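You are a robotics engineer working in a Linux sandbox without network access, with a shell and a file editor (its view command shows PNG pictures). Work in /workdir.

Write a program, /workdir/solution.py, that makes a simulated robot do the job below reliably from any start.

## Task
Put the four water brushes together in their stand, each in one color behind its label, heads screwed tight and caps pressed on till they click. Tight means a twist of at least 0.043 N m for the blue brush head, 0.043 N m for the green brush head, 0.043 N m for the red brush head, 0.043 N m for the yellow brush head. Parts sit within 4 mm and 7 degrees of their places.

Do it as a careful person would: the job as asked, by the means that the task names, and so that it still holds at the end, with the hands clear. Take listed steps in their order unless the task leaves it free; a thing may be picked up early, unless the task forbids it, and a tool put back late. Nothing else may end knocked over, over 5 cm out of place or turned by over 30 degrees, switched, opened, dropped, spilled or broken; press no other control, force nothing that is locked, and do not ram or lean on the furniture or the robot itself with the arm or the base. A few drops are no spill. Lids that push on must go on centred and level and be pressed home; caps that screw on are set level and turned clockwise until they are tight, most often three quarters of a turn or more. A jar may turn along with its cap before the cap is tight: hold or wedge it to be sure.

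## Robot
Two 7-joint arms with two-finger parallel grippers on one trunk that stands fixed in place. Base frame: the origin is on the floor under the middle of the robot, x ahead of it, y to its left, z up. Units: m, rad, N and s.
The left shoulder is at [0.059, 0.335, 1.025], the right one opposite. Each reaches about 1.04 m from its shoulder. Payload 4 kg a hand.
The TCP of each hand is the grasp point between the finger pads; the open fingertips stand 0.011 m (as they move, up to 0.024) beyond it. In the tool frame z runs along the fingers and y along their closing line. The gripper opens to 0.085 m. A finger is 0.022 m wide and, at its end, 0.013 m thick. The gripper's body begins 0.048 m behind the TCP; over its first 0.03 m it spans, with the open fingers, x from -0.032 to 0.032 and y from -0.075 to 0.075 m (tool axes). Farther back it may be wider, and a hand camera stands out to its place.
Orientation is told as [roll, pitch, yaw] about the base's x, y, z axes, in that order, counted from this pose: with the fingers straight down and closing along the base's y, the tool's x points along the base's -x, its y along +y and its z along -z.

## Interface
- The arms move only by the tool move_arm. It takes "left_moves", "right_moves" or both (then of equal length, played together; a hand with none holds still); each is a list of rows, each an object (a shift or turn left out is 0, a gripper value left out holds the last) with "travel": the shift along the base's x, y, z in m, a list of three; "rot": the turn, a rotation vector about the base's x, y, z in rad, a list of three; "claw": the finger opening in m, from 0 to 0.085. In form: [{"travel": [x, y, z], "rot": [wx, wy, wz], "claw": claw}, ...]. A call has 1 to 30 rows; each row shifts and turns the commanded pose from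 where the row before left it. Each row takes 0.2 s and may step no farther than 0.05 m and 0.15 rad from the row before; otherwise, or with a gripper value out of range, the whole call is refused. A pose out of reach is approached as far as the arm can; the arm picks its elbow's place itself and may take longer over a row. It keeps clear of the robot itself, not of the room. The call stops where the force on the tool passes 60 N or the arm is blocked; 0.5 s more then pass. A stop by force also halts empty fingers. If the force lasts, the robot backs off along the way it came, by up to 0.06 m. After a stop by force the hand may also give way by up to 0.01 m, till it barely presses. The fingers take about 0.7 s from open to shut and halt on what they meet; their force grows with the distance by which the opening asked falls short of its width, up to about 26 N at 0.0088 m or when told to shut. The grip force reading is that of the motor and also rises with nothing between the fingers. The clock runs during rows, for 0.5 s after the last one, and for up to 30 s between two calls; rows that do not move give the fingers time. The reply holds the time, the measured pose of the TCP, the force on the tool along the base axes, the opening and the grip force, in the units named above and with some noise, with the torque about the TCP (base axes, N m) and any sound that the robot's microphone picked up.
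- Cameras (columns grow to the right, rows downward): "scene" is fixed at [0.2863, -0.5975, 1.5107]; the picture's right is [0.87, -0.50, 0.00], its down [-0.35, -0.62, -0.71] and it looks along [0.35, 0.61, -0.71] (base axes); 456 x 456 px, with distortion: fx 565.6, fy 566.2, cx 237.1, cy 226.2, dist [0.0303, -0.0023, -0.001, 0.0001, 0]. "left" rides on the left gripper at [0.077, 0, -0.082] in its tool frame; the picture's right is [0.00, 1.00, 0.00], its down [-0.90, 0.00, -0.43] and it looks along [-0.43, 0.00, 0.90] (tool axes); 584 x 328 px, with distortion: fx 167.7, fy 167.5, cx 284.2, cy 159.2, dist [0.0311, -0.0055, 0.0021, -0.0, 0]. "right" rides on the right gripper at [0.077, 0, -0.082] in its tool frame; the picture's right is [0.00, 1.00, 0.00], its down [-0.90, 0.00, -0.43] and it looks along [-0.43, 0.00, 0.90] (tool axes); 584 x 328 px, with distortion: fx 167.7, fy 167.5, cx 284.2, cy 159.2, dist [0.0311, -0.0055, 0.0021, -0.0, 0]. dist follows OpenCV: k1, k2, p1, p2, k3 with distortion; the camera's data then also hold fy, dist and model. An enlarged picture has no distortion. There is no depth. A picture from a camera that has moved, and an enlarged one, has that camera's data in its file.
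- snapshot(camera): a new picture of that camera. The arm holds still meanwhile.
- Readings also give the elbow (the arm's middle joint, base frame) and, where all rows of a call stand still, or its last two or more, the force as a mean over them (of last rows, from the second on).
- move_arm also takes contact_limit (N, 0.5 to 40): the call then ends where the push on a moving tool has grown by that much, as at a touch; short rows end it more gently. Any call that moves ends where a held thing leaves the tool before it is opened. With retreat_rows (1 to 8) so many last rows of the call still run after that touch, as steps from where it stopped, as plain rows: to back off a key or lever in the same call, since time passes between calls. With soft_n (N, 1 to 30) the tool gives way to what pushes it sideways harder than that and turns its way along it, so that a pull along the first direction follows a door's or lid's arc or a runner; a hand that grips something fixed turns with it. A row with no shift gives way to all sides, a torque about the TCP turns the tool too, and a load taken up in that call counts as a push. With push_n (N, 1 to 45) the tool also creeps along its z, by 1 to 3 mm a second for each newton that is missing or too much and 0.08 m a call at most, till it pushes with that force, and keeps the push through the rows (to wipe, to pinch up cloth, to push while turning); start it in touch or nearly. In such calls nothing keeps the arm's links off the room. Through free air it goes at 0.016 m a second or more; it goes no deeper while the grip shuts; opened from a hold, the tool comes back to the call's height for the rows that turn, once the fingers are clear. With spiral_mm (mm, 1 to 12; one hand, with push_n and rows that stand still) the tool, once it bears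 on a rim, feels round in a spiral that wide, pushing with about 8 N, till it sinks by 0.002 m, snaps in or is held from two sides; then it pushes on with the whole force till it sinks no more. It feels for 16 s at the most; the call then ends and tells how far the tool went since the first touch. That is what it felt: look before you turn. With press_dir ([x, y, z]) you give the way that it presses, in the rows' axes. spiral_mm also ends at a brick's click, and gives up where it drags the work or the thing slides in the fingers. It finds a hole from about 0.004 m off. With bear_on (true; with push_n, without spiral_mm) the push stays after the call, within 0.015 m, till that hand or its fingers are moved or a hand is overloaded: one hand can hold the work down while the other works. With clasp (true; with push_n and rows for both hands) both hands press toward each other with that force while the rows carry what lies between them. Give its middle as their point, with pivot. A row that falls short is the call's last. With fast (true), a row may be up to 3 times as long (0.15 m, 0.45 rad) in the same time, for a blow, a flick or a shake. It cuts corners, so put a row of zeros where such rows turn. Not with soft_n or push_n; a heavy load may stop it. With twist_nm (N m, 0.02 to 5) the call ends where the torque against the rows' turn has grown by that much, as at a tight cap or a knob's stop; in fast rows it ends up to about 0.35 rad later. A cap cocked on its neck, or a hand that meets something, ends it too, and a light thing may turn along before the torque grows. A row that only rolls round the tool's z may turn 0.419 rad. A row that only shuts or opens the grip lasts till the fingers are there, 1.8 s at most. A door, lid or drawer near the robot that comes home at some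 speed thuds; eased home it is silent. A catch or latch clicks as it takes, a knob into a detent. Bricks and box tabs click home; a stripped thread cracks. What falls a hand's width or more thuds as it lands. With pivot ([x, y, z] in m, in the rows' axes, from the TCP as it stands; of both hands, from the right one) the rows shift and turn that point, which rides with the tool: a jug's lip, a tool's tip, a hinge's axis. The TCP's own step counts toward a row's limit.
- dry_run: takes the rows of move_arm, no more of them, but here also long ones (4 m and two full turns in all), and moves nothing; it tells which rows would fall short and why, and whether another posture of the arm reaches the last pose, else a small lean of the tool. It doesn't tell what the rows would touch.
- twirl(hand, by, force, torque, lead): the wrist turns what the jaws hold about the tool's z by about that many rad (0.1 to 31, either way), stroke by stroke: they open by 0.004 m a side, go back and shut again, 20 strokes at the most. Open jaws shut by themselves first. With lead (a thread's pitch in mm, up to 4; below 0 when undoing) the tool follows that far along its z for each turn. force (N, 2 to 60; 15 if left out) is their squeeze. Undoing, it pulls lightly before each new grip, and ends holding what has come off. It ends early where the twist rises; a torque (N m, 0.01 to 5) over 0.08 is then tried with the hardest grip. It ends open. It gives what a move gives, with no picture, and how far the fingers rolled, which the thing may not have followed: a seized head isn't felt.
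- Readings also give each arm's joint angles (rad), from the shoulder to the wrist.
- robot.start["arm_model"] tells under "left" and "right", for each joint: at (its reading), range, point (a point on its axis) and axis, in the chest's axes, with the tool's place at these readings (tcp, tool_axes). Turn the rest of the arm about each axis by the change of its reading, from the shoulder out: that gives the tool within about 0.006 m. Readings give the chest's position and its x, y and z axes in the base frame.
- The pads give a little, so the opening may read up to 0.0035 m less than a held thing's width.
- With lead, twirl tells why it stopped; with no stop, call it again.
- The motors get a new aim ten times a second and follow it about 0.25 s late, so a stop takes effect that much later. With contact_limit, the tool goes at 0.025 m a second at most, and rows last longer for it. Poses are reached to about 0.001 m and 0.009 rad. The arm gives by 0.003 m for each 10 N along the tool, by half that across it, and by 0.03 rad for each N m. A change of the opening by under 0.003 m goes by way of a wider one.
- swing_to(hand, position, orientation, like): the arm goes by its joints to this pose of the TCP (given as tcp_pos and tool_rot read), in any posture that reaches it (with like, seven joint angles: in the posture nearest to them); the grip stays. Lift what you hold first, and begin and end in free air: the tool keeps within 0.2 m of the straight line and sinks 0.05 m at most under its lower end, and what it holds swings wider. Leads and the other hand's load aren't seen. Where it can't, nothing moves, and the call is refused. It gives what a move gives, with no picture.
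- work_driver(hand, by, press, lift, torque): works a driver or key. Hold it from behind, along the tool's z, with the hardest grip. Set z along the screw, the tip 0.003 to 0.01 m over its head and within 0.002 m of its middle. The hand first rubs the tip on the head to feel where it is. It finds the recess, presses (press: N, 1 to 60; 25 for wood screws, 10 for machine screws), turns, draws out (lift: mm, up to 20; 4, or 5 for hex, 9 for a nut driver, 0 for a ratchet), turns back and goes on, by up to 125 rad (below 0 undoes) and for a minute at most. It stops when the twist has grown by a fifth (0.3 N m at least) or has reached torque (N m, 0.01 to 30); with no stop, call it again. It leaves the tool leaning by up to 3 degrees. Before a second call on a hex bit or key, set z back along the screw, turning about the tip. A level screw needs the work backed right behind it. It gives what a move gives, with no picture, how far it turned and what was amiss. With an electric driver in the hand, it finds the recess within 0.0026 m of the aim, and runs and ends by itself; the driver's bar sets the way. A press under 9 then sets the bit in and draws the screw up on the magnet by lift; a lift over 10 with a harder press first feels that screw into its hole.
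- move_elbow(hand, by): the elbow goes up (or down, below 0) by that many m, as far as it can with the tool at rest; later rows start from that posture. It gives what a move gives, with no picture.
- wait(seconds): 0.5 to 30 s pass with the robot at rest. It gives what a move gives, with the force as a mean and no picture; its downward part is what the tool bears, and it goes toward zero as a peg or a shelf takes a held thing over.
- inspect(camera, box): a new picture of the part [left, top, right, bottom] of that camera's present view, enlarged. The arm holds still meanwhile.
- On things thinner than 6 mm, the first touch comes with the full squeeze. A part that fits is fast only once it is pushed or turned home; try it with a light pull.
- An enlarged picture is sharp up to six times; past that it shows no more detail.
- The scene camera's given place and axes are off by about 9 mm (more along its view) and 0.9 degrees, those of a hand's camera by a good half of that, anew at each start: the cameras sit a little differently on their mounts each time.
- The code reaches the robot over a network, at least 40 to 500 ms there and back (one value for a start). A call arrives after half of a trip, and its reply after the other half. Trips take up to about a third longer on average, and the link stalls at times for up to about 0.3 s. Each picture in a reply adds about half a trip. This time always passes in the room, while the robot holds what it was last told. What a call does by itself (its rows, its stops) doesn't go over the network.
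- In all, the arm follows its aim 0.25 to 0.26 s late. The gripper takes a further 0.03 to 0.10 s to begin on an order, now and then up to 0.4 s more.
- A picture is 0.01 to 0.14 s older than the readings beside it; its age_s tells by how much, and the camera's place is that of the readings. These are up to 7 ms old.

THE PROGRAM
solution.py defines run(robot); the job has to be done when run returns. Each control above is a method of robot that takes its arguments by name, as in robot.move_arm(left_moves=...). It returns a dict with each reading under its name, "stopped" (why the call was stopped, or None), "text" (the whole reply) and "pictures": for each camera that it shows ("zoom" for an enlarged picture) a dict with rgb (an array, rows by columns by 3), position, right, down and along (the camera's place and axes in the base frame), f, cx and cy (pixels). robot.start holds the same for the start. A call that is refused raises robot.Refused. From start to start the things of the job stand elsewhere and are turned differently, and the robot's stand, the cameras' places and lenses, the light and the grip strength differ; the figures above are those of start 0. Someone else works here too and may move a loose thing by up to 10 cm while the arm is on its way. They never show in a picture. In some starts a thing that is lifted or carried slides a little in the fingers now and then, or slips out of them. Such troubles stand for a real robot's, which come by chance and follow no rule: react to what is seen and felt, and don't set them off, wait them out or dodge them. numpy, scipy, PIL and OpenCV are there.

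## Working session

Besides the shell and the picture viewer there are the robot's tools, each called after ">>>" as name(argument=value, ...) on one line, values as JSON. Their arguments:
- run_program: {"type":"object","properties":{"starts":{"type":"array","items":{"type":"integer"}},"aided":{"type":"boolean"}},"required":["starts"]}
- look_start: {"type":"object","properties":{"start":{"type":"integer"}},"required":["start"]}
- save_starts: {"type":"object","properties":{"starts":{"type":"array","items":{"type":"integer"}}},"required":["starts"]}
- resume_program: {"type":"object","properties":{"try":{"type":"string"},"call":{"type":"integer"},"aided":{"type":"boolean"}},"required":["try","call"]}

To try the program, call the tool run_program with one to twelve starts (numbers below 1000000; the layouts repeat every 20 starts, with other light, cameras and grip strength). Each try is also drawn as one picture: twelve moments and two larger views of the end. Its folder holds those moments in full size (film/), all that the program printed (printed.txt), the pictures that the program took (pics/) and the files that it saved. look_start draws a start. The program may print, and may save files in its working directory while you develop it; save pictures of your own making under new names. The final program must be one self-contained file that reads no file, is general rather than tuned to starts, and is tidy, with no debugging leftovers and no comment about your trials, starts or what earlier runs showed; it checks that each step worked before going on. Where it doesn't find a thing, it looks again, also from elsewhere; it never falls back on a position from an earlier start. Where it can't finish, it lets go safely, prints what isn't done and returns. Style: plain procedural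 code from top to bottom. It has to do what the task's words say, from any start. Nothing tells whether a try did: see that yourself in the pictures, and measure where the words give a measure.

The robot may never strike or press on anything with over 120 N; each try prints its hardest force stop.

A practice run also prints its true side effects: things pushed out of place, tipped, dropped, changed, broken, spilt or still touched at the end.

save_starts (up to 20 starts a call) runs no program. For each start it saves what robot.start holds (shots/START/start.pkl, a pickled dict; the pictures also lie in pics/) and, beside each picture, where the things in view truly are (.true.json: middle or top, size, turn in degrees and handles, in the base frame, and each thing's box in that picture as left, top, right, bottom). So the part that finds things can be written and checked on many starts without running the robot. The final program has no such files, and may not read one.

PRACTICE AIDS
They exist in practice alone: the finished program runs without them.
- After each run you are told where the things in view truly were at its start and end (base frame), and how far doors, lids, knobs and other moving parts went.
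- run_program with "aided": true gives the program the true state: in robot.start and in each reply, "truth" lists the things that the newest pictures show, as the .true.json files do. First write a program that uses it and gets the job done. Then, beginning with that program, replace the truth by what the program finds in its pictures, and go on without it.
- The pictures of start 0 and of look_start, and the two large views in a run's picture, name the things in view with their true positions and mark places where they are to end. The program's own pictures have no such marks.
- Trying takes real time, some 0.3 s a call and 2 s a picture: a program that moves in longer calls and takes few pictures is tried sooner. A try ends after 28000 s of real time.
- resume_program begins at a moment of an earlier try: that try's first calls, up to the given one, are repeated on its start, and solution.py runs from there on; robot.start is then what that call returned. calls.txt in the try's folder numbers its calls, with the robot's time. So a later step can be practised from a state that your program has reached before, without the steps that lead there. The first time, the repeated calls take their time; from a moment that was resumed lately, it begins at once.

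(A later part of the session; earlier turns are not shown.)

```bash
cd /workdir; cat src/a_base.py src/b_motion.py
```

```text
"""Puts four water brushes together in their stand: all barrels, then all heads, then all caps.

One hand carries a part while the other hand's camera watches from the side. Things are found by
fitting the outlines of their shapes to their colour in the pictures. A pose is a pair
(position, rotation matrix) in the base frame; angles are in degrees.
"""
import itertools

import cv2
import numpy as np
from scipy.ndimage import uniform_filter1d
from scipy.spatial.transform import Rotation

MM = 0.001
AHEAD, ACROSS, UP = np.eye(3)
CORNERS = np.vstack([np.eye(3), -np.eye(3)])
KINDS = ("barrel", "head", "cap")
OTHER = {"left": "right", "right": "left"}
SIDE = {"left": 1, "right": -1}

# Hue, hue tolerance and least saturation of each colour.
COLOURS = {"blue": (212, 24, 0.32), "green": (134, 26, 0.34), "red": (2, 13, 0.45), "yellow": (52, 12, 0.54)}

# A part is a stack of convex pieces (coloured or not, rings); a ring is (height, half width,
# half depth, corner radius) in mm. A part's origin is the middle of its bottom end.
SHAPES = {
    "barrel": [(True, [(0, 8, 5.5, 2.6), (1.2, 9, 6.5, 3.6), (77, 9, 6.5, 3.6), (82, 7.3, 5.3, 3)]),
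               (True, [(82, 3.8, 3.8, 3.8), (87.2, 3.8, 3.8, 3.8), (90, 3, 3, 3)])],
    "head": [(True, [(0, 6.9, 6.9, 6.9), (1.2, 7.9, 7.9, 7.9), (21.5, 7.9, 7.9, 7.9), (22.5, 6.9, 6.9, 6.9)]),
             (False, [(22.5, 4.3, 4.3, 4.3), (30, 4.3, 4.3, 4.3), (38.7, 1.8, 1.8, 1.8)])],
    "cap": [(True, [(0, 6.75, 6.75, 6.75), (4.5, 6.75, 6.75, 6.75)]),
            (False, [(4.5, 6.75, 6.75, 6.75), (8.8, 6.75, 6.75, 6.75)]),
            (True, [(8.8, 6.75, 6.75, 6.75), (40.5, 6.75, 6.75, 6.75), (42, 5.5, 5.5, 5.5)])],
}
LENGTH = {"barrel": 90 * MM, "head": 54 * MM, "cap": 42 * MM}
WIDTH = {"barrel": 18 * MM, "head": 16 * MM, "cap": 13.5 * MM}
COLOUR_MIDDLE = {"barrel": 43 * MM, "head": 11 * MM, "cap": 25 * MM}
FREE_END = {"barrel": 38 * MM, "head": 7.5 * MM, "cap": 17 * MM}

# Heights over the floor of a hole at which a part first meets its place, and at which it is home.
MOUTH = {"barrel": 30.1 * MM, "head": 90 * MM, "cap": 136 * MM}
SEAT = {"barrel": 0.0, "head": 82 * MM, "cap": 104 * MM}
CAUGHT = {"barrel": 6 * MM, "head": 1.3 * MM, "cap": 20 * MM}

# The torque of a tight head (N m), and the angle by which a barrel can turn either way in its hole.
TIGHT, PLAY = 0.043, 5.5

# How much wider than a part the fingers open, how high over its place a part is looked at, how far
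# the open hand rises to get clear of a part, and the tilts of the tool against a part's axis.
GAP, HOVER, WITHDRAWAL = 15 * MM, 14 * MM, 55 * MM
TILTS = [0] + [sign * tilt for tilt in (8, 15, 22, 30, 38, 47, 55, 65, 75, 90, 105) for sign in (1, -1)]

# The stand's frame has its origin in the middle of its top, x along the row and y toward the holes.
STAND_HEIGHT = 42.1 * MM
SLOTS = np.array([-90, -30, 30, 90]) * MM
LABEL = (24 * MM, 6.5 * MM, 2 * MM)
LABEL_Y, HOLE_Y = -26.7 * MM, 7 * MM
BOARD, RESTS = 8 * MM, 16 * MM

UPPER_ARM, FOREARM, HAND_LENGTH = 0.4208, 0.3143, 0.3095
FARTHEST_ASIDE = 0.64
JOINT_LOW = np.array([-110, 8, 22, -165, 10, -163])
JOINT_HIGH = np.array([110, 110, 141, 165, 112, 163])
CAMERA_PLACE = np.array([0.077, 0.0, -0.082])
CAMERA_AXES = np.array([[0, 1, 0], [-0.9026, 0, -0.4305], [-0.4305, 0, 0.9026]]).T

ROBOT = {}      # the link to the robot and the places of its shoulders
READINGS = {}   # the newest readings
MOUNT = {}      # for each hand, how its camera differs from what is told of it
LOAD = {}       # for each hand, the part in it
SCENE = {}      # the table's height, the stand's pose and the order of its labels
LOOSE = []      # the parts that were seen lying or standing about
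STACKED = {}    # for each colour, how many parts are in the stand
DONE = set()    # the (kind, colour) that were checked to be home


class Setback(Exception):
    """A step did not come out as it should."""


# ---------------------------------------------------------------- geometry

def turn(axis, degrees):
    return Rotation.from_rotvec(np.radians(degrees) * np.asarray(axis, float)).as_matrix()


def rotvec(rotation):
    return Rotation.from_matrix(rotation).as_rotvec()


def unit(vector):
    return vector / np.linalg.norm(vector)


def arccos(cosine):
    return np.degrees(np.arccos(np.clip(cosine, -1, 1)))


def azimuth(vector):
    return np.degrees(np.arctan2(vector[1], vector[0]))


def direction(bearing, elevation=0.0):
    a, e = np.radians([bearing, elevation])
    return np.array([np.cos(e) * np.cos(a), np.cos(e) * np.sin(a), np.sin(e)])


def wrap(degrees, period=360):
    return (degrees + period / 2) % period - period / 2


def attitude(yaw, tilt):
    """Tool rotation with level jaws; at yaw 0 a positive tilt points the fingers forward."""
    across, fingers = direction(yaw + 90), direction(yaw, tilt - 90)
    return np.column_stack([direction(yaw + 180, -tilt), across, fingers])


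def yaw_of(rotation):
    return azimuth(rotation[:, 1]) - 90


def place(pose, points):
    return pose[0] + np.asarray(points) @ pose[1].T


def compose(a, b):
    return place(a, b[0]), a[1] @ b[1]


def inverse(pose):
    return -pose[0] @ pose[1], pose[1].T


def shifted(pose, shift):
    return pose[0] + shift, pose[1]


def ring(height, half_width, half_depth, corner):
    angles = np.radians(np.arange(6, 360, 12))
    rays = np.column_stack([np.cos(angles), np.sin(angles)])
    outline = np.sign(rays) * [half_width - corner, half_depth - corner] + corner * rays
    return np.column_stack([outline, np.full(len(rays), height)])


def body(kind, above=0.0):
    """The pieces of a part, from this height on."""
    return [(coloured, np.maximum(MM * np.vstack([ring(*r) for r in rings]), [-1, -1, above]))
            for coloured, rings in SHAPES[kind]]


def label_body(colour):
    return [(True, ring(0, *LABEL) + [SCENE["slots"][colour], LABEL_Y, 0])]


def socket(colour, height=0.0):
    """The upright pose at this height over the floor of a colour's hole."""
    return compose(SCENE["stand"], (np.array([SCENE["slots"][colour], HOLE_Y, height - MOUTH["barrel"]]), np.eye(3)))


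# ---------------------------------------------------------------- the hands and the room they need

def tool_pose(hand):
    rotation = Rotation.from_euler("xyz", READINGS[hand + "_tool_rot"]).as_matrix() @ attitude(0, 0)
    return np.array(READINGS[hand + "_tcp_pos"]), rotation


def hand_boxes(opening):
    """Boxes (lower corner, upper corner) in the tool frame that enclose the hand; the pads come first."""
    half, tip = opening / 2, 0.0237 - 0.0127 * (max(opening, 0) / 0.085) ** 2.3
    finger = np.array([[[-0.011, half, tip - 0.0375], [0.011, half + 0.0075, tip]],
                       [[-0.011, half + 0.005, tip - 0.045], [0.011, half + 0.014, tip - 0.006]],
                       [[-0.0195, half, -0.06], [0.0195, half + 0.034, tip - 0.042]]])
    mirrored = finger.copy()
    mirrored[:, :, 1] = -finger[:, ::-1, 1]
    rest = [[[-0.032, -0.06, -0.078], [0.032, 0.06, -0.048]],
            [[-0.04, -0.06, -0.15], [0.04, 0.06, -0.078]],
            [[0.058, -0.02, -0.12], [0.108, 0.02, -0.068]],
            [[-0.047, -0.048, -0.22], [0.085, 0.048, -0.15]],
            [[-0.047, -0.047, -0.35], [0.047, 0.047, -0.22]]]
    return np.concatenate([np.stack([finger, mirrored], axis=1).reshape(6, 2, 3), rest])


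def bulk(hand):
    """The hand's boxes with one more for the part in it."""
    boxes, part = hand_boxes(READINGS[hand + "_width"]), LOAD[hand]
    if part is None:
        return boxes
    ends = place(part["grip"], [0 * UP, LENGTH[part["kind"]] * UP])
    return np.concatenate([boxes, [[ends.min(axis=0) - 0.007, ends.max(axis=0) + 0.007]]])


def lowest(pose, boxes):
    return pose[0][2] + np.minimum(boxes[:, 0] * pose[1][2], boxes[:, 1] * pose[1][2]).sum(axis=1).min()


def balls_at(points, radius):
    return np.column_stack([points, np.full(len(points), radius)])


def part_balls(kind, pose):
    heights = np.arange(0.006, LENGTH[kind] - 0.002, 0.006)
    radii = np.where((kind == "head") & (heights > 0.025), 0.004, WIDTH[kind] / 2)
    return np.column_stack([place(pose, np.outer(heights, UP)), radii])


def forearm_balls(hand, pose):
    swivel, lean = posture(hand, pose)[:2]
    elbow = ROBOT[hand + " shoulder"] + UPPER_ARM * direction(swivel, 90 - lean)
    return balls_at(np.linspace(elbow, place(pose, -HAND_LENGTH * UP), 8), 0.052)


def arm_balls(hand, pose):
    """Balls (x, y, z, radius) that fill a forearm and its hand with narrowly opened fingers."""
    side = [[0, 0.02, 0.006, 0.019], [0, 0.03, -0.036, 0.03], [0, 0.022, -0.08, 0.046], [0, 0.022, -0.125, 0.048]]
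    balls = np.vstack([side, np.multiply(side, [1, -1, 1, 1]), [0.083, 0, -0.094, 0.035], [0.045, 0, -0.185, 0.055],
                       [[0, 0, z, 0.055] for z in np.arange(-0.16, -0.36, -0.04)]])
    return np.vstack([np.column_stack([place(pose, balls[:, :3]), balls[:, 3]]), forearm_balls(hand, pose)])


def obstacles(skip=None):
    """Balls that fill the stand, the leaflet, the brushes and the loose parts, but for one colour or part."""
    balls = [np.zeros((1, 4))]
    if "stand" in SCENE:
        top = [(x, y, -0.008) for x in np.linspace(-0.119, 0.119, 21) for y in np.linspace(-0.044, 0.044, 8)]
        balls += [balls_at(place(SCENE["stand"], top), 0.008), SCENE["leaflet"]]
        balls += [part_balls(kind, socket(colour, SEAT[kind]))
                  for colour in COLOURS if colour != skip for kind in KINDS[:STACKED[colour]]]
    balls += [part_balls(part["kind"], part["pose"]) for part in LOOSE if part is not skip]
    return np.vstack(balls)


def clearance(pose, boxes, balls):
    local = place(inverse(pose), balls[:, :3])[:, None]
    beyond = np.maximum(boxes[:, 0] - local, local - boxes[:, 1])
    distance = np.linalg.norm(np.maximum(beyond, 0), axis=2) + np.minimum(beyond.max(axis=2), 0)
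    return (distance.min(axis=1) - balls[:, 3]).min()


def arm_clearance(hand, pose, boxes, balls):
    forearm = forearm_balls(hand, pose)[:, None]
    gaps = np.linalg.norm(forearm[..., :3] - balls[:, :3], axis=2) - forearm[..., 3] - balls[:, 3]
    return min(clearance(pose, boxes, balls), gaps.min())


def posture(hand, pose):
    """The angles of the joints 1, 2 and 4 to 7 that reach a pose with the elbow at its highest."""
    wrist = pose[0] - HAND_LENGTH * pose[1][:, 2] - ROBOT[hand + " shoulder"]
    span = np.linalg.norm(wrist)
    lean = arccos(wrist[2] / span) - arccos((span ** 2 + UPPER_ARM ** 2 - FOREARM ** 2) / (2 * span * UPPER_ARM))
    bend = arccos((span ** 2 - UPPER_ARM ** 2 - FOREARM ** 2) / (2 * UPPER_ARM * FOREARM))
    local = attitude(azimuth(wrist), 180 - lean - bend).T @ pose[1]
    return np.array([azimuth(wrist), lean, bend,
                     -azimuth(local[:, 2]), arccos(local[2, 2]), azimuth(local[2])])


def pose_at(hand, joints):
    swivel, lean, bend, roll, pitch, spin = joints
    forearm = attitude(swivel, 180 - lean - bend)
    rotation = forearm @ Rotation.from_euler("ZYZ", [-roll, pitch, 180 - spin], degrees=True).as_matrix()
    arm = UPPER_ARM * direction(swivel, 90 - lean) + FOREARM * forearm[:, 2] + HAND_LENGTH * rotation[:, 2]
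    return ROBOT[hand + " shoulder"] + arm, rotation


def joint_angles(hand, joints):
    """A posture as the seven readings of that arm, in degrees."""
    return np.insert(joints, 2, 0) * np.where(np.arange(7) % 2, 1, -SIDE[hand])


def in_reach(hand, *poses):
    """Whether the arm reaches these poses one after the other and keeps away from the sides of the room."""
    postures = np.array([posture(hand, pose) for pose in poses])
    return (((postures > JOINT_LOW) & (postures < JOINT_HIGH)).all() and (abs(np.diff(postures, axis=0)) < 90).all()
            and all(abs(place(pose, [0 * UP, -HAND_LENGTH * UP])[:, 1]).max() < FARTHEST_ASIDE for pose in poses))


# ---------------------------------------------------------------- moving

def call(control, **arguments):
    """Runs a control of the robot; a part that leaves the fingers is a setback."""
    reply = getattr(ROBOT["link"], control)(**arguments)
    READINGS.update(reply)
    for hand, part in LOAD.items():
        if part is not None and READINGS[hand + "_width"] < WIDTH[part["kind"]] - 7 * MM:
            set_opening(hand, WIDTH[part["kind"]] + GAP)
            LOOSE.append(dict(part, pose=(np.append(tool_pose(hand)[0][:2], SCENE["table"]), turn(AHEAD, 90))))
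            raise Setback("it left the fingers")
    return reply


def play(hand, rows, may_stop=False, **options):
    for first in range(0, len(rows), 30):
        reply = call("move_arm", **{hand + "_moves": rows[first:first + 30]}, **options)
        if reply["stopped"] and not may_stop:
            raise Setback(reply["stopped"])
        if reply["stopped"]:
            break
    return reply


def rows_through(poses):
    return [{"travel": (b[0] - a[0]).tolist(), "rot": rotvec(b[1] @ a[1].T).tolist()}
            for a, b in zip(poses, poses[1:])]


def line(start, goal, step):
    shift, spin = goal[0] - start[0], rotvec(goal[1] @ start[1].T)
    count = int(max(np.linalg.norm(shift) / step, np.linalg.norm(spin) / 0.14)) + 1
    return [(start[0] + s * shift, Rotation.from_rotvec(s * spin).as_matrix() @ start[1])
            for s in np.linspace(0, 1, count + 1)]


def move_to(hand, goal, step=0.035, **options):
    return play(hand, rows_through(line(tool_pose(hand), goal, step)), **options)


def move_by(hand, shift, step=0.035, **options):
    return move_to(hand, shifted(tool_pose(hand), shift), step, **options)


def set_opening(hand, opening):
    LOAD[hand] = None
    play(hand, [{"claw": opening}], may_stop=True)


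def settle(hand, goal, tolerance):
    """Creeps up on a pose; the arm overshoots small corrections, so each takes out only a share."""
    for _ in range(5):
        now = tool_pose(hand)
        miss, spin = goal[0] - now[0], rotvec(goal[1] @ now[1].T)
        weighted = np.linalg.norm(miss * [1, 1, 0.4])
        askew = np.linalg.norm(spin) > 0.012
        if weighted < tolerance and not askew:
            return
        share = 0.75 if weighted > 1.5 * MM else 0.5
        move_to(hand, (now[0] + share * miss, Rotation.from_rotvec(0.6 * askew * spin).as_matrix() @ now[1]))


def swing(hand, start, goal, splits=2):
    """Goes by the joints from one posture to the next, in halves if need be; tells whether there was a way."""
    position, rotation = pose_at(hand, goal)
    orientation = Rotation.from_matrix(rotation @ attitude(0, 0).T).as_euler("xyz")
    try:
        reply = call("swing_to", hand=hand, position=position.tolist(), orientation=orientation.tolist(),
                     like=np.radians(joint_angles(hand, goal)).tolist())
    except ROBOT["link"].Refused:
        middle = (start + goal) / 2
        return splits > 0 and swing(hand, start, middle, splits - 1) and swing(hand, middle, goal, splits - 1)
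    if reply["stopped"]:
        raise Setback(reply["stopped"])
    return True


def raised(hand, pose, floor, boxes):
    """The pose lifted until all of the hand is over the floor, and drawn into reach."""
    lifted = shifted(pose, max(0, floor - lowest(pose, boxes)) * UP)
    outward = direction(posture(hand, pose)[0])
    choices = (shifted(lifted, step * outward) for step in sorted(np.arange(-15, 16) / 100, key=abs))
    return next((choice for choice in choices if in_reach(hand, choice)), lifted)


def postures_between(first, last, strides):
    return np.linspace(first, last, int(max(abs(last - first) / strides)) + 2)


def crossings(hand, start, goal, floor, boxes):
    """Ways between two poses as lists of postures; a part is carried in a straight line if the arm can do so."""
    strides = np.array([45, 45, 45, 70, 70, 140]) * (1 if LOAD[hand] is None else 0.6)
    stages = postures_between(posture(hand, start), posture(hand, goal), strides)
    if LOAD[hand] is not None:
        straight = [raised(hand, (point, pose_at(hand, joints)[1]), floor, boxes)
                    for point, joints in zip(np.linspace(start[0], goal[0], len(stages)), stages)]
        if in_reach(hand, *straight):
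            yield [posture(hand, pose) for pose in straight]
    yield stages


def route(hand, goal, least):
    """The postures of the lowest clear crossing from above the tool to above the goal, or None."""
    start, boxes = tool_pose(hand), bulk(hand)
    balls = np.vstack([obstacles(), arm_balls(OTHER[hand], tool_pose(OTHER[hand]))])
    for floor in SCENE["table"] + np.arange(least, 0.3, 0.015):
        up, down = raised(hand, start, floor, boxes), raised(hand, goal, floor, boxes)
        legs = [[arm_clearance(hand, pose, boxes, balls) for pose in line(end, over, 0.01)]
                for end, over in ((start, up), (goal, down))]
        if not in_reach(hand, goal, down) or any(min(leg) < min(leg[0], 0.01) - 0.004 for leg in legs):
            continue
        for stages in crossings(hand, up, down, floor, boxes):
            poses = (pose_at(hand, joints) for first, last in zip(stages, stages[1:])
                     for joints in postures_between(first, last, [1, 1, 1, 2, 2, 5]))
            if all(lowest(pose, boxes) > SCENE["table"] + 0.068 and arm_clearance(hand, pose, boxes, balls)
                   > min(0.014, 0.004 + np.linalg.norm(pose[0] - up[0]) / 5) for pose in poses):
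                return stages
    return None


def travel(hand, goal):
    """Goes up, across and down to the goal; tells whether there was a clear way."""
    usual = joint_angles(hand, posture(hand, tool_pose(hand)))
    twisted = abs(np.degrees(READINGS[hand + "_joint angles"]) - usual)[4:].max() > 90
    stages = route(hand, goal, 0.25 if twisted else 0.075)
    if stages is None:
        return False
    up, down = pose_at(hand, stages[0]), pose_at(hand, stages[-1])
    if np.linalg.norm(up[0] - tool_pose(hand)[0]) > 3 * MM:
        move_to(hand, up)
    if not all(swing(hand, first, last) for first, last in zip(stages, stages[1:])):
        return False
    if np.linalg.norm(down[0] - goal[0]) > 2 * MM:
        play(hand, rows_through(line(down, goal, 0.02)), contact_limit=6)
    return True


def withdraw(hand):
    """Takes a hand out to its side, with a part in it over the table; tells whether there was a way."""
    position = np.array([SCENE["stand"][0][0] if LOAD[hand] else 0.46, 0.38 * SIDE[hand], SCENE["table"] + 0.22])
    rotations = [tool_pose(hand)[1]] * bool(LOAD[hand]) + [attitude(yaw * SIDE[hand], 0) for yaw in (120, 40, 200)]
    return any(travel(hand, (position, rotation)) for rotation in rotations)


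def park(hand):
    if not (withdraw(hand) or withdraw(OTHER[hand]) and withdraw(hand)):
        raise Setback(f"the {hand} hand finds no way out")
```

```bash
cd /workdir; cat src/c_vision.py
```

```text
# ---------------------------------------------------------------- pictures

def camera_pose(hand, tool):
    mount = MOUNT[hand]
    nominal = compose(tool, (CAMERA_PLACE, CAMERA_AXES))
    return compose(nominal, (mount[:3], Rotation.from_rotvec(mount[3:6]).as_matrix()))


def eye(view, mount=None):
    mount = MOUNT[view["hand"]] if mount is None else mount
    return compose(view["told"], (mount[:3], Rotation.from_rotvec(mount[3:6]).as_matrix()))


def project(view, points, mount=None):
    mount = MOUNT[view["hand"]] if mount is None else mount
    local = place(inverse(eye(view, mount)), points)
    return view["centre"] + view["f"] * (1 + mount[6]) * local[..., :2] / np.maximum(local[..., 2:], 0.004)


def on_level(view, pixel, height):
    """Where the ray through a pixel meets the level plane at this height."""
    origin, axes = eye(view)
    ray = axes @ np.append((pixel - view["centre"]) / (view["f"] * (1 + MOUNT[view["hand"]][6])), 1)
    return origin + ray * (height - origin[2]) / min(ray[2], -1e-3)


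def pixels_per_metre(view, point):
    return view["f"] / max(place(inverse(eye(view)), point)[2], 0.02)


def make_view(hand, shot, screens):
    axes = Rotation.from_matrix(np.column_stack([shot["right"], shot["down"], shot["along"]])).as_matrix()
    smooth = cv2.GaussianBlur(shot["rgb"].astype(np.float32), (0, 0), 0.8)
    hue, saturation, value = cv2.split(cv2.cvtColor(smooth, cv2.COLOR_RGB2HSV))
    vivid = np.clip((saturation * value - 3) / 4, 0, 1)
    paint = {colour: vivid * np.clip((spread - abs(wrap(hue - middle))) / 5 + 0.5, 0, 1)
             * np.clip((saturation - least) / 0.12 + 0.5, 0, 1)
             for colour, (middle, spread, least) in COLOURS.items()}
    return {"hand": hand, "told": (place(tool_pose(hand), CAMERA_PLACE), axes), "f": shot["f"],
            "centre": np.array([shot["cx"], shot["cy"]]), "smooth": smooth, "paint": paint,
            "wood": (abs(hue - 24) < 20) & (saturation > 0.3), "glare": value > 245, "screens": screens}


def picture(hand, points, margin):
    """An enlarged picture of these points and a margin around them."""
    call("wait", seconds=0.5)
    lens = ROBOT["link"].start["pictures"][hand]
    size = np.array(lens["rgb"].shape[1::-1])
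    padded = np.reshape(points, (-1, 1, 3)) + margin * CORNERS
    local = place(inverse(camera_pose(hand, tool_pose(hand))), padded.reshape(-1, 3))
    pixels = np.clip([lens["cx"], lens["cy"]] + lens["f"] * local[:, :2] / np.maximum(local[:, 2:], 0.02), 0, size)
    half = size * max((np.ptp(pixels, axis=0) / size).max(), 1 / 5.8) / 2
    middle = np.clip((pixels.min(axis=0) + pixels.max(axis=0)) / 2, half, size - half)
    box = [int(round(edge)) for edge in (*(middle - half), *(middle + half))]
    shot = call("inspect", camera=hand, box=box)["pictures"]["zoom"]
    hands = [place(tool_pose(side), list(itertools.product(*box.T)))
             for side in SIDE for box in hand_boxes(READINGS[side + "_width"])[:7]]
    brushes = [place(socket(colour, SEAT[kind]), 1.05 * points) for colour in COLOURS
               for kind in KINDS[:STACKED[colour]] for _, points in body(kind, MOUTH[kind] * (kind == "barrel"))]
    return make_view(hand, shot, (hands, brushes))


def viewpoints(hand, points, bearings, elevation, distance):
    """Tool poses from which the camera sees all the points clear of the fingers, the best ones first."""
    now, boxes = posture(hand, tool_pose(hand)), bulk(hand)
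    rotations = np.array([attitude(yaw, tilt) for yaw in range(0, 360, 15) for tilt in range(-50, 61, 10)])
    options = []
    for (rank, bearing), higher, farther in itertools.product(enumerate(bearings), (0, 10, 20), (0, 0.04, 0.08)):
        origin = points[0] + (distance + farther) * direction(bearing, elevation + higher)
        sight = (points - origin) @ rotations @ CAMERA_AXES
        across, down = (sight[..., :2] / np.maximum(sight[..., 2:], MM)).T
        for k in np.flatnonzero(((abs(across) < 1.2) & (down > -0.82) & (down < 0.05)).all(axis=0)):
            pose = (origin - rotations[k] @ CAMERA_PLACE, rotations[k])
            if lowest(pose, boxes) > SCENE["table"] + 0.07 and in_reach(hand, pose):
                joints = posture(hand, pose)
                cost = (rank / 4 + higher / 8 + farther / 0.05 + across[0, k] ** 2 + (down[0, k] + 0.3) ** 2
                        + abs(joints - now).max() / 150 + max(0, 30 - joints[4]) / 20)
                options.append((cost, pose))
    return [pose for _, pose in sorted(options, key=lambda option: option[0])]


def in_sight(points, origin, screens):
    sight = np.linspace(points, [origin], 25)[4:].reshape(-1, 1, 3)
    return (np.linalg.norm(sight - screens[:, :3], axis=2) - screens[:, 3]).min() > 0.007


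def look(hand, points, bearings, elevation, distance, reserved=()):
    """Brings the hand's camera to about this elevation and distance from the first of the points.

    Nothing may hide the first two points. The bearings come in the order of preference. The reserved
    poses are kept free for the other hand, which will be in the first of them when the picture is taken.
    """
    points, boxes = np.array(points), bulk(hand)
    poses = viewpoints(hand, points, bearings, elevation, distance)

    for _ in range(2):
        balls = [obstacles()] + [arm_balls(OTHER[hand], pose) for pose in (*reserved, tool_pose(OTHER[hand]))]
        screens, balls = np.vstack(balls[:2]), np.vstack(balls)
        screens = screens[np.linalg.norm(screens[:, :2] - points[0, :2], axis=1) > 0.035]
        suitable = (pose for pose in poses if arm_clearance(hand, pose, boxes, balls) > 0.016
                    and in_sight(points[:2], place(pose, CAMERA_PLACE), screens))
        if any(travel(hand, pose) for pose in itertools.islice(suitable, 12)):
            return
        park(OTHER[hand])
    raise Setback(f"the {hand} camera finds no place to look from")


def around(bearing):
    return bearing + np.array([0, 12, -12, 24, -24, 40, -40])


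# ---------------------------------------------------------------- fitting outlines

def sample(image, pixels):
    pixels = np.asarray(pixels, np.float32)
    grid = pixels.reshape(-1, 1, 2) if pixels.ndim == 2 else pixels
    values = cv2.remap(image, grid[..., 0], grid[..., 1], cv2.INTER_LINEAR, borderMode=cv2.BORDER_REPLICATE)
    return values[:, 0] if pixels.ndim == 2 else values


def fill(mask, pixels, value):
    hull = cv2.convexHull(np.clip(pixels, -3000, 3000).astype(np.float32))
    cv2.fillConvexPoly(mask, np.round(hull * 16).astype(np.int32), value, shift=4)


def draw(view, pieces, pose, mount=None):
    """An image of the body: 1 where its colour shows, 2 where another piece does, 3 where it is hidden."""
    origin = eye(view)[0]
    mask = np.zeros(view["glare"].shape, np.uint8)
    rays = np.array([place(pose, points.mean(axis=0)) - origin for _, points in pieces])
    for k in np.argsort(-np.linalg.norm(rays, axis=1)):
        fill(mask, project(view, place(pose, pieces[k][1]), mount), 1 if pieces[k][0] else 2)
    for screens, axes, margin in zip(view["screens"], (3, 2), (4 * MM, -8 * MM)):
        for corners in screens:
            behind = np.linalg.norm((corners.mean(axis=0) - origin)[:axes]) - np.linalg.norm(rays.mean(axis=0)[:axes])
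            if behind < margin and place(inverse(eye(view)), corners)[:, 2].min() > 0.01:
                fill(mask, project(view, corners), 3)
    mask[:3], mask[-3:], mask[:, :3], mask[:, -3:] = 3, 3, 3, 3
    return mask


def mask_at(mask, pixels):
    columns, rows = np.clip(np.round(pixels).astype(int), 0, np.array(mask.shape[::-1]) - 1).T
    return mask[rows, columns]


def outline(mask, pixels, wanted=1):
    """Spots on the visible outline, as a matrix that blends the corners, with outward normals."""
    corners = np.vstack(pixels)
    blends, normals, first = [], [], 0
    for piece in pixels:
        hull = first + cv2.convexHull(piece.astype(np.float32), returnPoints=False)[:, 0]
        first += len(piece)
        edges = corners[np.roll(hull, -1)] - corners[hull]
        lengths = np.linalg.norm(edges, axis=1) + 1e-9
        along = np.arange(0, lengths.sum(), max(2.5, lengths.sum() / 150))
        k = np.searchsorted(np.cumsum(lengths)[:-1], along, side="right")
        share = 1 - (np.cumsum(lengths)[k] - along) / lengths[k]
        blend = np.zeros((len(k), len(corners)))
        blend[np.arange(len(k)), hull[k]] = 1 - share
        blend[np.arange(len(k)), np.roll(hull, -1)[k]] += share
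        blends.append(blend)
        normals.append(edges[k][:, ::-1] * [1, -1] / lengths[k, None])
    blends, normals = np.vstack(blends), np.vstack(normals)
    ahead, behind = (mask_at(mask, blends @ corners + step * normals) for step in (1.8, -1.8))
    kept = ((ahead == wanted) != (behind == wanted)) & (ahead != 3) & (behind != 3)
    return blends[kept], (normals * np.where(behind == wanted, 1, -1)[:, None])[kept]


def find_edges(view, colour, spots, normals, scale, reach):
    """How far along each normal the colour's edge lies, in pixels, and how sure that is."""
    inner, outer = int(max(2, 1.8 * MM * scale)), int(max(2, MM * scale))
    reach = max(reach * scale, 0.6)
    half = int(2.5 * reach) + inner + 3
    steps = np.arange(-half, half + 1)
    probes = spots[:, None] + steps[:, None] * normals[:, None]
    slope = np.linalg.norm(np.gradient(sample(view["smooth"], probes), axis=1), axis=2)
    before, after = np.roll(slope, 1, axis=1), np.roll(slope, -1, axis=1)
    weight = (slope >= before) * (slope > after) * slope ** 2 / (slope ** 2 + 12)
    if colour:
        paint = sample(view["paint"][colour], probes)
        inside = np.roll(uniform_filter1d(paint, inner, axis=1), (inner + 1) // 2, axis=1)
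        outside = np.roll(uniform_filter1d(paint, outer, axis=1), -(outer // 2 + 2), axis=1)
        weight *= np.clip(2.5 * inside - 0.2, 0, 1) * (1 - outside) ** 2
    found = steps + np.clip(0.5 * (after - before) / (2 * slope - before - after + 1e-6), -0.5, 0.5)
    weight *= np.exp(-0.5 * (found / reach) ** 2) * (abs(steps) < half - inner)
    total = weight.sum(axis=1) + 1e-9
    return (weight * found).sum(axis=1) / total, total / (total + 0.2)


def fit(jobs, arrange, count, reach):
    """Fits unknowns, each of standard deviation 1, so that bodies cover their colour in the views.

    A job is (view, colour, pieces); arrange(unknowns) gives the bodies' pose and the camera's mount.
    """
    def pixels_at(unknowns):
        pose, mount = arrange(unknowns)
        return [[project(view, place(pose, points), mount) for _, points in pieces] for view, _, pieces in jobs]

    unknowns = np.zeros(count)
    for reach in np.geomspace(reach, 0.18 * MM, 4 + int(2.5 * np.log2(reach / (0.18 * MM)))):
        pose, mount = arrange(unknowns)
        now = pixels_at(unknowns)
        nudged = [pixels_at(unknowns + 0.01 * step) for step in np.eye(count)]
        stiffness, pull = np.eye(count), -unknowns
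        for k, (view, colour, pieces) in enumerate(jobs):
            blends, normals = outline(draw(view, pieces, pose, mount), now[k])
            if len(blends) < 5:
                continue
            corners, scale = np.vstack(now[k]), pixels_per_metre(view, place(pose, pieces[0][1].mean(axis=0)))
            offsets, weights = find_edges(view, colour, blends @ corners, normals, scale, reach)
            slopes = np.column_stack([(blends @ (np.vstack(other[k]) - corners) * normals).sum(axis=1) / 0.01
                                      for other in nudged])
            weights *= min(1, 25 / len(weights)) / (0.3 ** 2 + (0.3 * reach * scale) ** 2)
            stiffness = stiffness + slopes.T @ (weights[:, None] * slopes)
            pull = pull + slopes.T @ (weights * offsets)
        unknowns = unknowns + np.linalg.solve(stiffness, pull)
    return arrange(unknowns)


def fit_pose(jobs, pose, shifts, turns, reach, pivot=None):
    """Fits a pose that is uncertain by these shifts (m) and these turns (degrees) about the pivot."""
    pivot = pose[0] if pivot is None else pivot
    shifts, turns = np.reshape(shifts, (-1, 3)), np.reshape(turns, (-1, 3))

    def arrange(unknowns):
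        spin = turn(unknowns[len(shifts):] @ turns, 1)
        return (pivot + unknowns[:len(shifts)] @ shifts + spin @ (pose[0] - pivot), spin @ pose[1]), None

    return fit(jobs, arrange, len(shifts) + len(turns), reach)[0]


def agreement(view, colour, pieces, pose, wanted=1):
    """From 0 to 1: how well the picture shows this body at this pose."""
    pixels = [project(view, place(pose, points)) for _, points in pieces]
    mask = draw(view, pieces, pose)
    mask[view["glare"] & (mask == 1) & (view["paint"][colour] < 0.5)] = 3
    blends, normals = outline(mask, pixels, wanted)
    if len(blends) < 10 or not (mask == wanted).any():
        return 0.0
    scale = pixels_per_metre(view, place(pose, pieces[0][1].mean(axis=0)))
    sure = find_edges(view, colour if wanted == 1 else None, blends @ np.vstack(pixels), normals, scale, 0.3 * MM)[1]
    share = view["paint"][colour][mask == wanted].mean()
    return min(1, 1.25 * sure.mean()) * (share if wanted == 1 else 1 - share)


def blobs(view, colour, height, thinnest):
    """Patches of a colour as (middle, length, bearing, image), laid onto the level plane at this height."""
    shape = np.array(view["glare"].shape[::-1])
    size = int(np.clip(thinnest * pixels_per_metre(view, on_level(view, shape / 2, height)), 1, 15))
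    mask = cv2.morphologyEx((view["paint"][colour] > 0.5).astype(np.uint8), cv2.MORPH_OPEN,
                            cv2.getStructuringElement(cv2.MORPH_ELLIPSE, (size, size)))
    found = []
    for contour in cv2.findContours(mask, cv2.RETR_EXTERNAL, cv2.CHAIN_APPROX_SIMPLE)[0]:
        if cv2.contourArea(contour) > 15:
            hull = np.array([on_level(view, pixel, height)[:2] for pixel in cv2.convexHull(contour)[:, 0]])
            middle, sides, angle = cv2.minAreaRect(hull.astype(np.float32))
            image = cv2.drawContours(np.zeros_like(mask), [contour], 0, 1, -1) > 0
            found.append((np.array([*middle, height]), max(sides), angle + 90 * (sides[1] > sides[0]), image))
    return found


# ---------------------------------------------------------------- the stand and the cameras

def stand_agreement(view, pose):
    """The mean agreement of the two labels that show best."""
    return np.mean(sorted(agreement(view, colour, label_body(colour), pose) for colour in COLOURS)[-2:])


def fit_stand(views, reach):
    """Corrects the stand's pose if all the views show it about there, and tells whether they do."""
    jobs = [(view, colour, label_body(colour)) for view in views for colour in COLOURS]
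    pose = fit_pose(jobs, SCENE["stand"], reach * np.eye(3)[:2], 4 * UP, reach)
    if min(stand_agreement(view, pose) for view in views) < 0.45:
        return False
    SCENE["stand"] = pose
    return True


def spot_stand(view):
    """Looks for the row of four labels with the wooden top behind it, and reads their order."""
    height = SCENE["table"] + STAND_HEIGHT
    marks = [(colour, middle) for colour in COLOURS for middle, length, _, _ in blobs(view, colour, height, 4 * MM)
             if 0.025 < length < 0.07]
    patch = np.array([(x, LABEL_Y + y, 0) for x in np.linspace(-0.02, 0.02, 5) for y in (-0.002, 0.002)])
    top = np.array([(x, y, 0) for x in np.linspace(-0.115, 0.115, 12) for y in (-0.005, 0.025, 0.04)])
    orders = [tuple(SCENE["slots"])] if "slots" in SCENE else list(itertools.permutations(COLOURS))
    best = (3.1, None, None)
    for (first, a), (second, b) in itertools.permutations(marks, 2):
        for i, j in itertools.combinations(range(4), 2):
            if first == second or abs(np.linalg.norm(b - a) / (SLOTS[j] - SLOTS[i]) - 1) > 0.15:
                continue
            rotation = turn(UP, azimuth(b - a))
            pose = ((a + b) / 2 - rotation @ [(SLOTS[i] + SLOTS[j]) / 2, LABEL_Y, 0], rotation)
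            labels = [project(view, place(pose, patch + [slot, 0, 0])) for slot in SLOTS]
            shown = {colour: [sample(view["paint"][colour], label).mean() for label in labels] for colour in COLOURS}
            wood = mask_at(view["wood"], project(view, place(pose, top))).mean()
            for order in orders:
                score = sum(shown[colour][k] for k, colour in enumerate(order)) + wood
                if score > best[0]:
                    best = (score, pose, order)
    if best[1] is not None:
        SCENE["stand"], SCENE["slots"] = best[1], dict(zip(best[2], SLOTS))
        leaflet = [(0.13 + 0.5 * z, y, z - STAND_HEIGHT) for y in np.linspace(-0.2, 0.2, 15)
                   for z in np.linspace(0, 0.26, 10)]
        SCENE.setdefault("leaflet", balls_at(best[1][0] + leaflet, 0.03))
    return best[1] is not None


def find_stand(hand):
    """Looks down on the table from one place after another until the stand shows."""
    for x, y in ((0.5, 0), (0.56, 0.08), (0.42, -0.05), (0.52, 0.25), (0.52, -0.25)):
        pose = (np.array([x, y + 0.05 * SIDE[hand], SCENE["table"] + 0.3]), attitude(10 * SIDE[hand], 15))
        if travel(hand, raised(hand, pose, 0, bulk(hand))):
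            area = [(x + ahead, y + aside, SCENE["table"]) for ahead in (-0.08, 0.24) for aside in (-0.2, 0.2)]
            if spot_stand(picture(hand, area, 0.0)):
                return
    raise Setback("the stand is not to be seen")


def calibration_views(hand):
    views = []
    labels = place(SCENE["stand"], [(slot, LABEL_Y, 0) for slot in SLOTS])
    for yaw, tilt, distance in ((20, 35, 0.2), (100, -22, 0.22), (170, -35, 0.19), (180, 0, 0.25), (265, 45, 0.19)):
        for share in (1, 0.7, 0.4, 0):
            rotation = attitude(yaw * SIDE[hand], share * tilt)
            sight = rotation @ CAMERA_AXES @ [0, -0.33, 0.94]
            pose = (labels.mean(axis=0) - distance * sight - rotation @ CAMERA_PLACE, rotation)
            pose = raised(hand, pose, SCENE["table"] + 0.09, bulk(hand))
            if posture(hand, pose)[4] > 20 and travel(hand, pose):
                views.append(picture(hand, labels, 0.035))
                break
    return views


def calibrate(hand):
    """Finds how the camera sits on its hand from views of the labels from several sides."""
    for _ in range(3):
        views, stand = calibration_views(hand), SCENE["stand"]

        def arrange(unknowns):
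            pose = (stand[0] + unknowns[:3] * [0.01, 0.01, 0.005], turn(UP, 3 * unknowns[3]) @ stand[1])
            return pose, unknowns[4:] * [0.005, 0.005, 0.005, 0.008, 0.008, 0.008, 0.006]

        jobs = [(view, colour, label_body(colour)) for view in views for colour in COLOURS]
        SCENE["stand"], MOUNT[hand] = fit(jobs, arrange, 11, 9 * MM)
        if len(views) >= 4 and min(stand_agreement(view, SCENE["stand"]) for view in views) > 0.5:
            SCENE["table"] = SCENE["stand"][0][2] - STAND_HEIGHT
            return
        MOUNT[hand] = np.zeros(7)
        find_stand(hand)
    raise Setback(f"the {hand} camera could not be calibrated")
```

```bash
cd /workdir; sed -n 1,300p src/d_task.py
```

```text
# ---------------------------------------------------------------- finding the parts

def hand_near(point):
    return "left" if point[1] > SCENE["stand"][0][1] else "right"


def middle_of(part):
    return place(part["pose"], COLOUR_MIDDLE[part["kind"]] * UP)


def fit_part(view, kind, colour, pose):
    """Fits a standing or lying part, and sets it onto the table, a board or the stand if it is about that high."""
    pieces = body(kind)
    middle = place(pose, COLOUR_MIDDLE[kind] * UP)
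    ray, spin = unit(middle - eye(view)[0]), 10 * UP * (pose[1][2, 2] < 0.5)
    pose = fit_pose([(view, colour, pieces)], pose, [3 * MM * AHEAD, 3 * MM * ACROSS, 15 * MM * ray], spin,
                    4 * MM, middle)
    foot = place(pose, pieces[0][1])[:, 2].min() - SCENE["table"]
    level = min((0, BOARD, RESTS if kind == "barrel" else 0, STAND_HEIGHT), key=lambda height: abs(height - foot))
    if abs(level - foot) < 4 * MM:
        pose = shifted(pose, ray * (level - foot) / ray[2])
        pose = fit_pose([(view, colour, pieces)], pose, [MM * AHEAD, MM * ACROSS], spin / 4, MM)
        foot = BOARD if level == RESTS else level
    score = agreement(view, colour, pieces, pose)
    rank = score + 0.2 * (agreement(view, colour, pieces, pose, 2) if kind == "head" else score)
    return {"kind": kind, "colour": colour, "pose": pose, "floor": SCENE["table"] + foot, "score": score, "rank": rank}


def explain_patch(view, colour, middle, bearing, image):
    """The part, standing or lying, that explains a patch of colour best."""
    painted = view["paint"][colour] > 0.5
    rotations = [np.eye(3)] + [turn(UP, bearing + 90 + extra) @ turn(AHEAD, 90) for extra in range(0, 360, 30)]
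    guesses = [(kind, (middle - COLOUR_MIDDLE[kind] * rotation[:, 2], rotation))
               for kind in KINDS[STACKED[colour]:] for rotation in rotations]

    def overlap(guess):
        covered = draw(view, body(guess[0]), guess[1]) == 1
        return (covered & painted).sum() / (covered | image).sum()

    likely = sorted(guesses, key=overlap)[-5:]
    return max((fit_part(view, kind, colour, pose) for kind, pose in likely), key=lambda part: part["rank"])


def level_distance(a, b):
    return np.linalg.norm((a - b)[:2])


def spot_parts(view, centre, radius):
    """Replaces what is known of the loose parts around a point by what a picture shows there."""
    found, explained = [], np.zeros_like(view["glare"])
    for colour in COLOURS:
        taken = project(view, place(SCENE["stand"], [(SCENE["slots"][colour], y, MM) for y in (LABEL_Y, HOLE_Y)]))
        patches = blobs(view, colour, SCENE["table"] + 0.022, 3.5 * MM) if STACKED[colour] < 3 else []
        for middle, length, bearing, image in sorted(patches, key=lambda patch: -patch[3].sum()):
            if (level_distance(middle, centre) < radius + 0.012 and 0.012 < length < 0.13
                    and not mask_at(image, taken).any() and explained[image].mean() < 0.3):
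                part = explain_patch(view, colour, middle, bearing, image)
                if part["score"] > 0.3:
                    found.append(part)
                    explained |= draw(view, body(part["kind"]), part["pose"]) % 3 > 0
    LOOSE[:] = found + [part for part in LOOSE if level_distance(middle_of(part), centre) > radius
                        and all(level_distance(middle_of(part), middle_of(new)) > 0.018 for new in found)]
    return found


def likeliest(name, parts):
    """Those of the parts that have the wanted colour, first the ones that look most like the wanted kind."""
    kind, colour = name
    return sorted((part for part in parts if part["colour"] == colour),
                  key=lambda part: -part["score"] - 0.3 * (part["kind"] == kind) - (part["kind"] == kind == "barrel"))


def make_room(hand, point):
    if level_distance(tool_pose(OTHER[hand])[0], point) < 0.22:
        park(OTHER[hand])


def survey(hand, point, bearing=180):
    """Looks over the table around a point and gives the parts that show there."""
    point = np.array([*point[:2], SCENE["table"] + BOARD])
    make_room(hand, point)
    rim = np.array([direction(angle) for angle in range(0, 360, 45)])
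    look(hand, [point, *point + 0.1 * rim], around(bearing), 50, 0.29)
    return spot_parts(picture(hand, [*point + 0.17 * rim, *point + 0.14 * rim + 0.05 * UP], 0.0), point, 0.18)


def examine(name, point, attempt):
    """Looks closely around a point; gives the hand, its view and the wanted part if that is there."""
    hand = hand_near(point) if attempt % 4 < 3 else OTHER[hand_near(point)]
    make_room(hand, point)
    look(hand, [point, *point + 0.035 * CORNERS], around(180 + 50 * wrap(attempt, 3)), 50, 0.18)
    for guess in likeliest(name, spot_parts(picture(hand, [point], 0.095), point, 0.08)):
        view = picture(hand, [middle_of(guess)], LENGTH[name[0]] / 2 + 0.025)
        for part in likeliest(name, spot_parts(view, middle_of(guess), 0.02)):
            if part["kind"] == name[0] and part["score"] > 0.55:
                return hand, view, part
    return None


def find_part(name, attempt):
    """Looks for a loose part where it was last seen, then around there, then all over the table."""
    known = [middle_of(part) for part in likeliest(name, LOOSE)[:1]]
    if known and (found := examine(name, known[0], attempt)):
        return found
    elsewhere = SCENE["stand"][0] + [(0, -0.3, 0), (0, 0.3, 0), (-0.04, 0, 0), (0.08, -0.42, 0), (0.08, 0.42, 0)]
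    for point in [*known, *elsewhere]:
        for guess in likeliest(name, survey(hand_near(point), point, 180 + 40 * wrap(attempt, 3)))[:3]:
            if found := examine(name, middle_of(guess), attempt):
                return found
    raise Setback("it is not to be seen")


# ---------------------------------------------------------------- choosing a grip and picking up

def holding(kind, yaw, tilt):
    """The tool's pose in the frame of a part that it holds with the lower end free."""
    rotation = attitude(yaw, tilt)
    tool = (-0.015 * rotation[:, 2], rotation)
    return shifted(tool, (FREE_END[kind] - lowest(tool, hand_boxes(WIDTH[kind])[:2])) * UP)


def tool_for(point, grip, yaw):
    """The tool's pose in which the part in it is upright with its bottom at the point."""
    rotation = turn(UP, yaw - yaw_of(grip[1].T)) @ grip[1].T
    return point - rotation @ grip[0], rotation


def yaws_at_stand(hand, kind, colour, grip):
    """The longest clockwise run of yaws in which the hand can put a part into its place."""
    boxes, balls = hand_boxes(WIDTH[kind] + GAP), obstacles(colour)
    row = azimuth(SCENE["stand"][1][:, 0])
    runs = [[]]
    for yaw in row + np.arange(450, -270, -180 if kind == "barrel" else -10):
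        before, home, over = (tool_for(socket(colour, SEAT[kind] + height)[0], grip, angle)
                              for angle, height in ((yaw + 10 * (kind != "barrel"), 0), (yaw, 0), (yaw, WITHDRAWAL)))
        if (in_reach(hand, before, home, over) and lowest(home, boxes) > SCENE["table"] + 0.012
                and clearance(home, boxes, balls) > 3 * MM):
            runs[-1].append(yaw)
        if not runs[-1] or runs[-1][-1] != yaw or kind == "barrel":
            runs.append([])
    run = max(runs, key=len)
    spare = max(0, len(run) - 20 if kind == "head" else len(run) - 1)
    return run[spare // 2:len(run) - (spare + 1) // 2]


def placing_cost(hand, kind, colour, tilt):
    """How awkward it is to put a part into its place with this tilt of the tool."""
    grip = inverse(holding(kind, 90, tilt))
    yaws = yaws_at_stand(hand, kind, colour, grip)
    if not yaws:
        return np.inf
    pitch = posture(hand, tool_for(socket(colour, SEAT[kind])[0], grip, yaws[0]))[4]
    short_stroke = 20 / len(yaws) if kind == "head" and abs(tilt) < 40 else 6 * (kind == "head")
    return max(0, 25 - pitch) / 15 + min(short_stroke, 6) + abs(tilt) / 25


def peg_risk(view, part, tool):
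    """From 0 to 1: how much it looks as if a peg stood where the fingers go."""
    if part["kind"] == "barrel" or lowest(tool, hand_boxes(0.03)) > part["floor"] + 0.016:
        return 0.0
    tips = place(tool, 0.02 * UP)
    ground = (np.array([*tips[:2], part["floor"]]), turn(UP, yaw_of(tool[1])))
    spots = [[(x, side * y, z) for z in (0.004, 0.007, 0.01)]
             for x in np.linspace(-0.013, 0.013, 11) for y in np.linspace(0.008, 0.03, 9) for side in (-1, 1)]
    suspect = np.where(draw(view, body(part["kind"]), part["pose"]) % 3 > 0, 0.2, view["wood"])
    return mask_at(suspect, project(view, place(ground, spots)).reshape(-1, 2)).reshape(-1, 3).min(axis=1).max()


def choose_grip(hand, part, view):
    """The best tool pose to pick up a part, with the part's pose in the tool."""
    kind, colour, standing = part["kind"], part["colour"], part["pose"][1][2, 2] > 0.5
    boxes, balls = hand_boxes(WIDTH[kind] + GAP), obstacles(part)
    now = posture(hand, tool_pose(hand))
    best = (np.inf, None, None)
    for tilt in sorted(TILTS, key=abs):
        placing = None
        for yaw in range(0, 360, 10) if standing and kind != "barrel" else (90, 270):
            square = compose(part["pose"], holding(kind, yaw, tilt))
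            square = shifted(square, max(0, part["floor"] + 1.5 * MM - lowest(square, hand_boxes(WIDTH[kind])[:2])) * UP)
            if square[1][2, 2] > -0.65 or lowest(square, boxes[4:]) < part["floor"] + 0.014:
                continue
            placing = placing_cost(hand, kind, colour, tilt) if placing is None else placing
            for skew in (0,) if standing else (0, 20, -20):
                pads = place(square, 0.015 * UP)
                tool = (pads + turn(UP, skew) @ (square[0] - pads), turn(UP, skew) @ square[1])
                if placing > best[0] or not in_reach(hand, tool, shifted(tool, WITHDRAWAL * UP)):
                    continue
                room, joints = clearance(tool, boxes, balls), posture(hand, tool)
                failures = sum(np.linalg.norm(tool[0] - old[0]) < 0.02 and abs(tool[1][:, 1] @ old[1][:, 1]) > 0.9
                               for old in SCENE["failed grips"])
                cost = (placing + max(0, 0.008 - room) / 0.002 + 5 * peg_risk(view, part, tool) + abs(skew) / 8
                        + max(0, 25 - joints[4]) / 15 + abs(joints - now).max() / 300 + 2 * failures)
                if room > -0.004 and cost < best[0]:
                    best = (cost, tool, compose(inverse(square), part["pose"]))
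    if best[1] is None:
        raise Setback(f"the {hand} hand finds no grip on it")
    return best[1:]


def close_on(hand, part, tool):
    """Comes down around a part from above and shuts the fingers on it."""
    if not move_to(hand, shifted(tool, MM * UP), 0.01, may_stop=True, contact_limit=4)["stopped"]:
        settle(hand, tool, 0.7 * MM)
        set_opening(hand, 0.0)
        if -4 * MM < READINGS[hand + "_width"] - WIDTH[part["kind"]] < 2 * MM:
            LOAD[hand] = part
            return
    SCENE["failed grips"].append(tool)
    let_go(hand, part["kind"])
    raise Setback("the fingers did not get hold of it")


def let_go(hand, kind):
    set_opening(hand, WIDTH[kind] + GAP)
    move_by(hand, WITHDRAWAL * UP, 0.02)


def hover_over(hand, kind, tool):
    set_opening(hand, WIDTH[kind] + GAP)
    if not travel(hand, shifted(tool, WITHDRAWAL * UP)):
        raise Setback(f"the {hand} hand finds no way to it")


def still_there(view, part):
    expected = (draw(view, body(part["kind"]), part["pose"]) == 1) & ~view["glare"]
    return view["paint"][part["colour"]][expected].sum() >= 0.35 * expected.sum()


def fetch(name, attempt):
    """Finds a loose part and lifts it; tells with which hand."""
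    hand, view, part = find_part(name, attempt)
    tool, grip = choose_grip(hand, part, view)
    hover_over(hand, part["kind"], tool)
    if not still_there(picture(hand, [middle_of(part)], LENGTH[part["kind"]] / 2 + 0.01), part):
        raise Setback("it has been moved")
    close_on(hand, dict(part, grip=grip), tool)
    LOOSE[:] = [other for other in LOOSE if other is not part]
    move_by(hand, 0.03 * UP, 0.01)
    return hand


def give_back(hand):
    """Sets the part in a hand down where it was taken from."""
    part = LOAD[hand]
    tool = compose(part["pose"], inverse(part["grip"]))
    if not travel(hand, shifted(tool, 0.03 * UP)):
        raise Setback(f"the {hand} hand finds no way back")
    move_to(hand, tool, 0.005, may_stop=True, contact_limit=3)
    let_go(hand, part["kind"])
    LOOSE.append(part)


# ---------------------------------------------------------------- watching the stand

def locate(views, kind, colour):
    """The pose of a part in the stand, and how well the views show it."""
    pieces = body(kind, 36 * MM * (kind == "barrel"))
    jobs = [(view, colour, pieces) for view in views]
    poses = [fit_pose(jobs, socket(colour, SEAT[kind] + height), np.diag([0.7, 0.7, 3]) * MM, np.eye(3)[:2], 3 * MM,
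                      socket(colour)[0]) for height in (0, 7 * MM, 14 * MM)]
    return max(((pose, min(agreement(view, colour, pieces, pose) for view in views)) for pose in poses),
               key=lambda fitted: fitted[1])


def count_parts(view, colour):
    most = min([KINDS.index(part["kind"]) for part in LOAD.values() if part and part["colour"] == colour] + [3])
    return next((count for count in range(most, 0, -1) if locate([view], KINDS[count - 1], colour)[1] > 0.45), 0)


def stack_points(colour, kind):
    """Where a part is held over its place, what it goes onto, its top, and the ends of the labels near it."""
    heights = (MOUTH[kind] + HOVER, max(SEAT[kind] - 0.01, MOUTH["barrel"] + HOVER), MOUTH[kind] + HOVER + 0.025)
    slots = [slot for slot in SLOTS if abs(slot - SCENE["slots"][colour]) < 0.07]
    labels = place(SCENE["stand"], [(slot + end, LABEL_Y, 0) for slot in slots for end in (-LABEL[0], LABEL[0])])
    return [*(socket(colour, height)[0] for height in heights), *labels]


def check_stack(hand, colour, aside=0):
    """Looks at a colour's hole from the front and counts its parts; a surprise needs a second look to be believed."""
    counts = [STACKED[colour]]
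    for extra in (0, 25, -25, 12, -12):
        points = stack_points(colour, KINDS[min(STACKED[colour], 2)])
        look(hand, points, around(180 - SIDE[hand] * (25 - extra) + aside), 26, 0.19)
        view = picture(hand, points, 0.01)
        if not fit_stand([view], 6 * MM):
            find_stand(hand)
            continue
        counts.append(count_parts(view, colour))
        if counts[-1] in counts[:-1]:
            STACKED[colour] = counts[-1]
            DONE.difference_update((kind, colour) for kind in KINDS[counts[-1]:])
            return view
    raise Setback("the stand is not to be made out")


def watch(hand, kind, colour, grip, yaws, attempt):
    """Brings the other hand's camera to where it sees a part between this hand's fingers."""
    watcher, off_jaws = OTHER[hand], 30 if kind == "head" else 0
```

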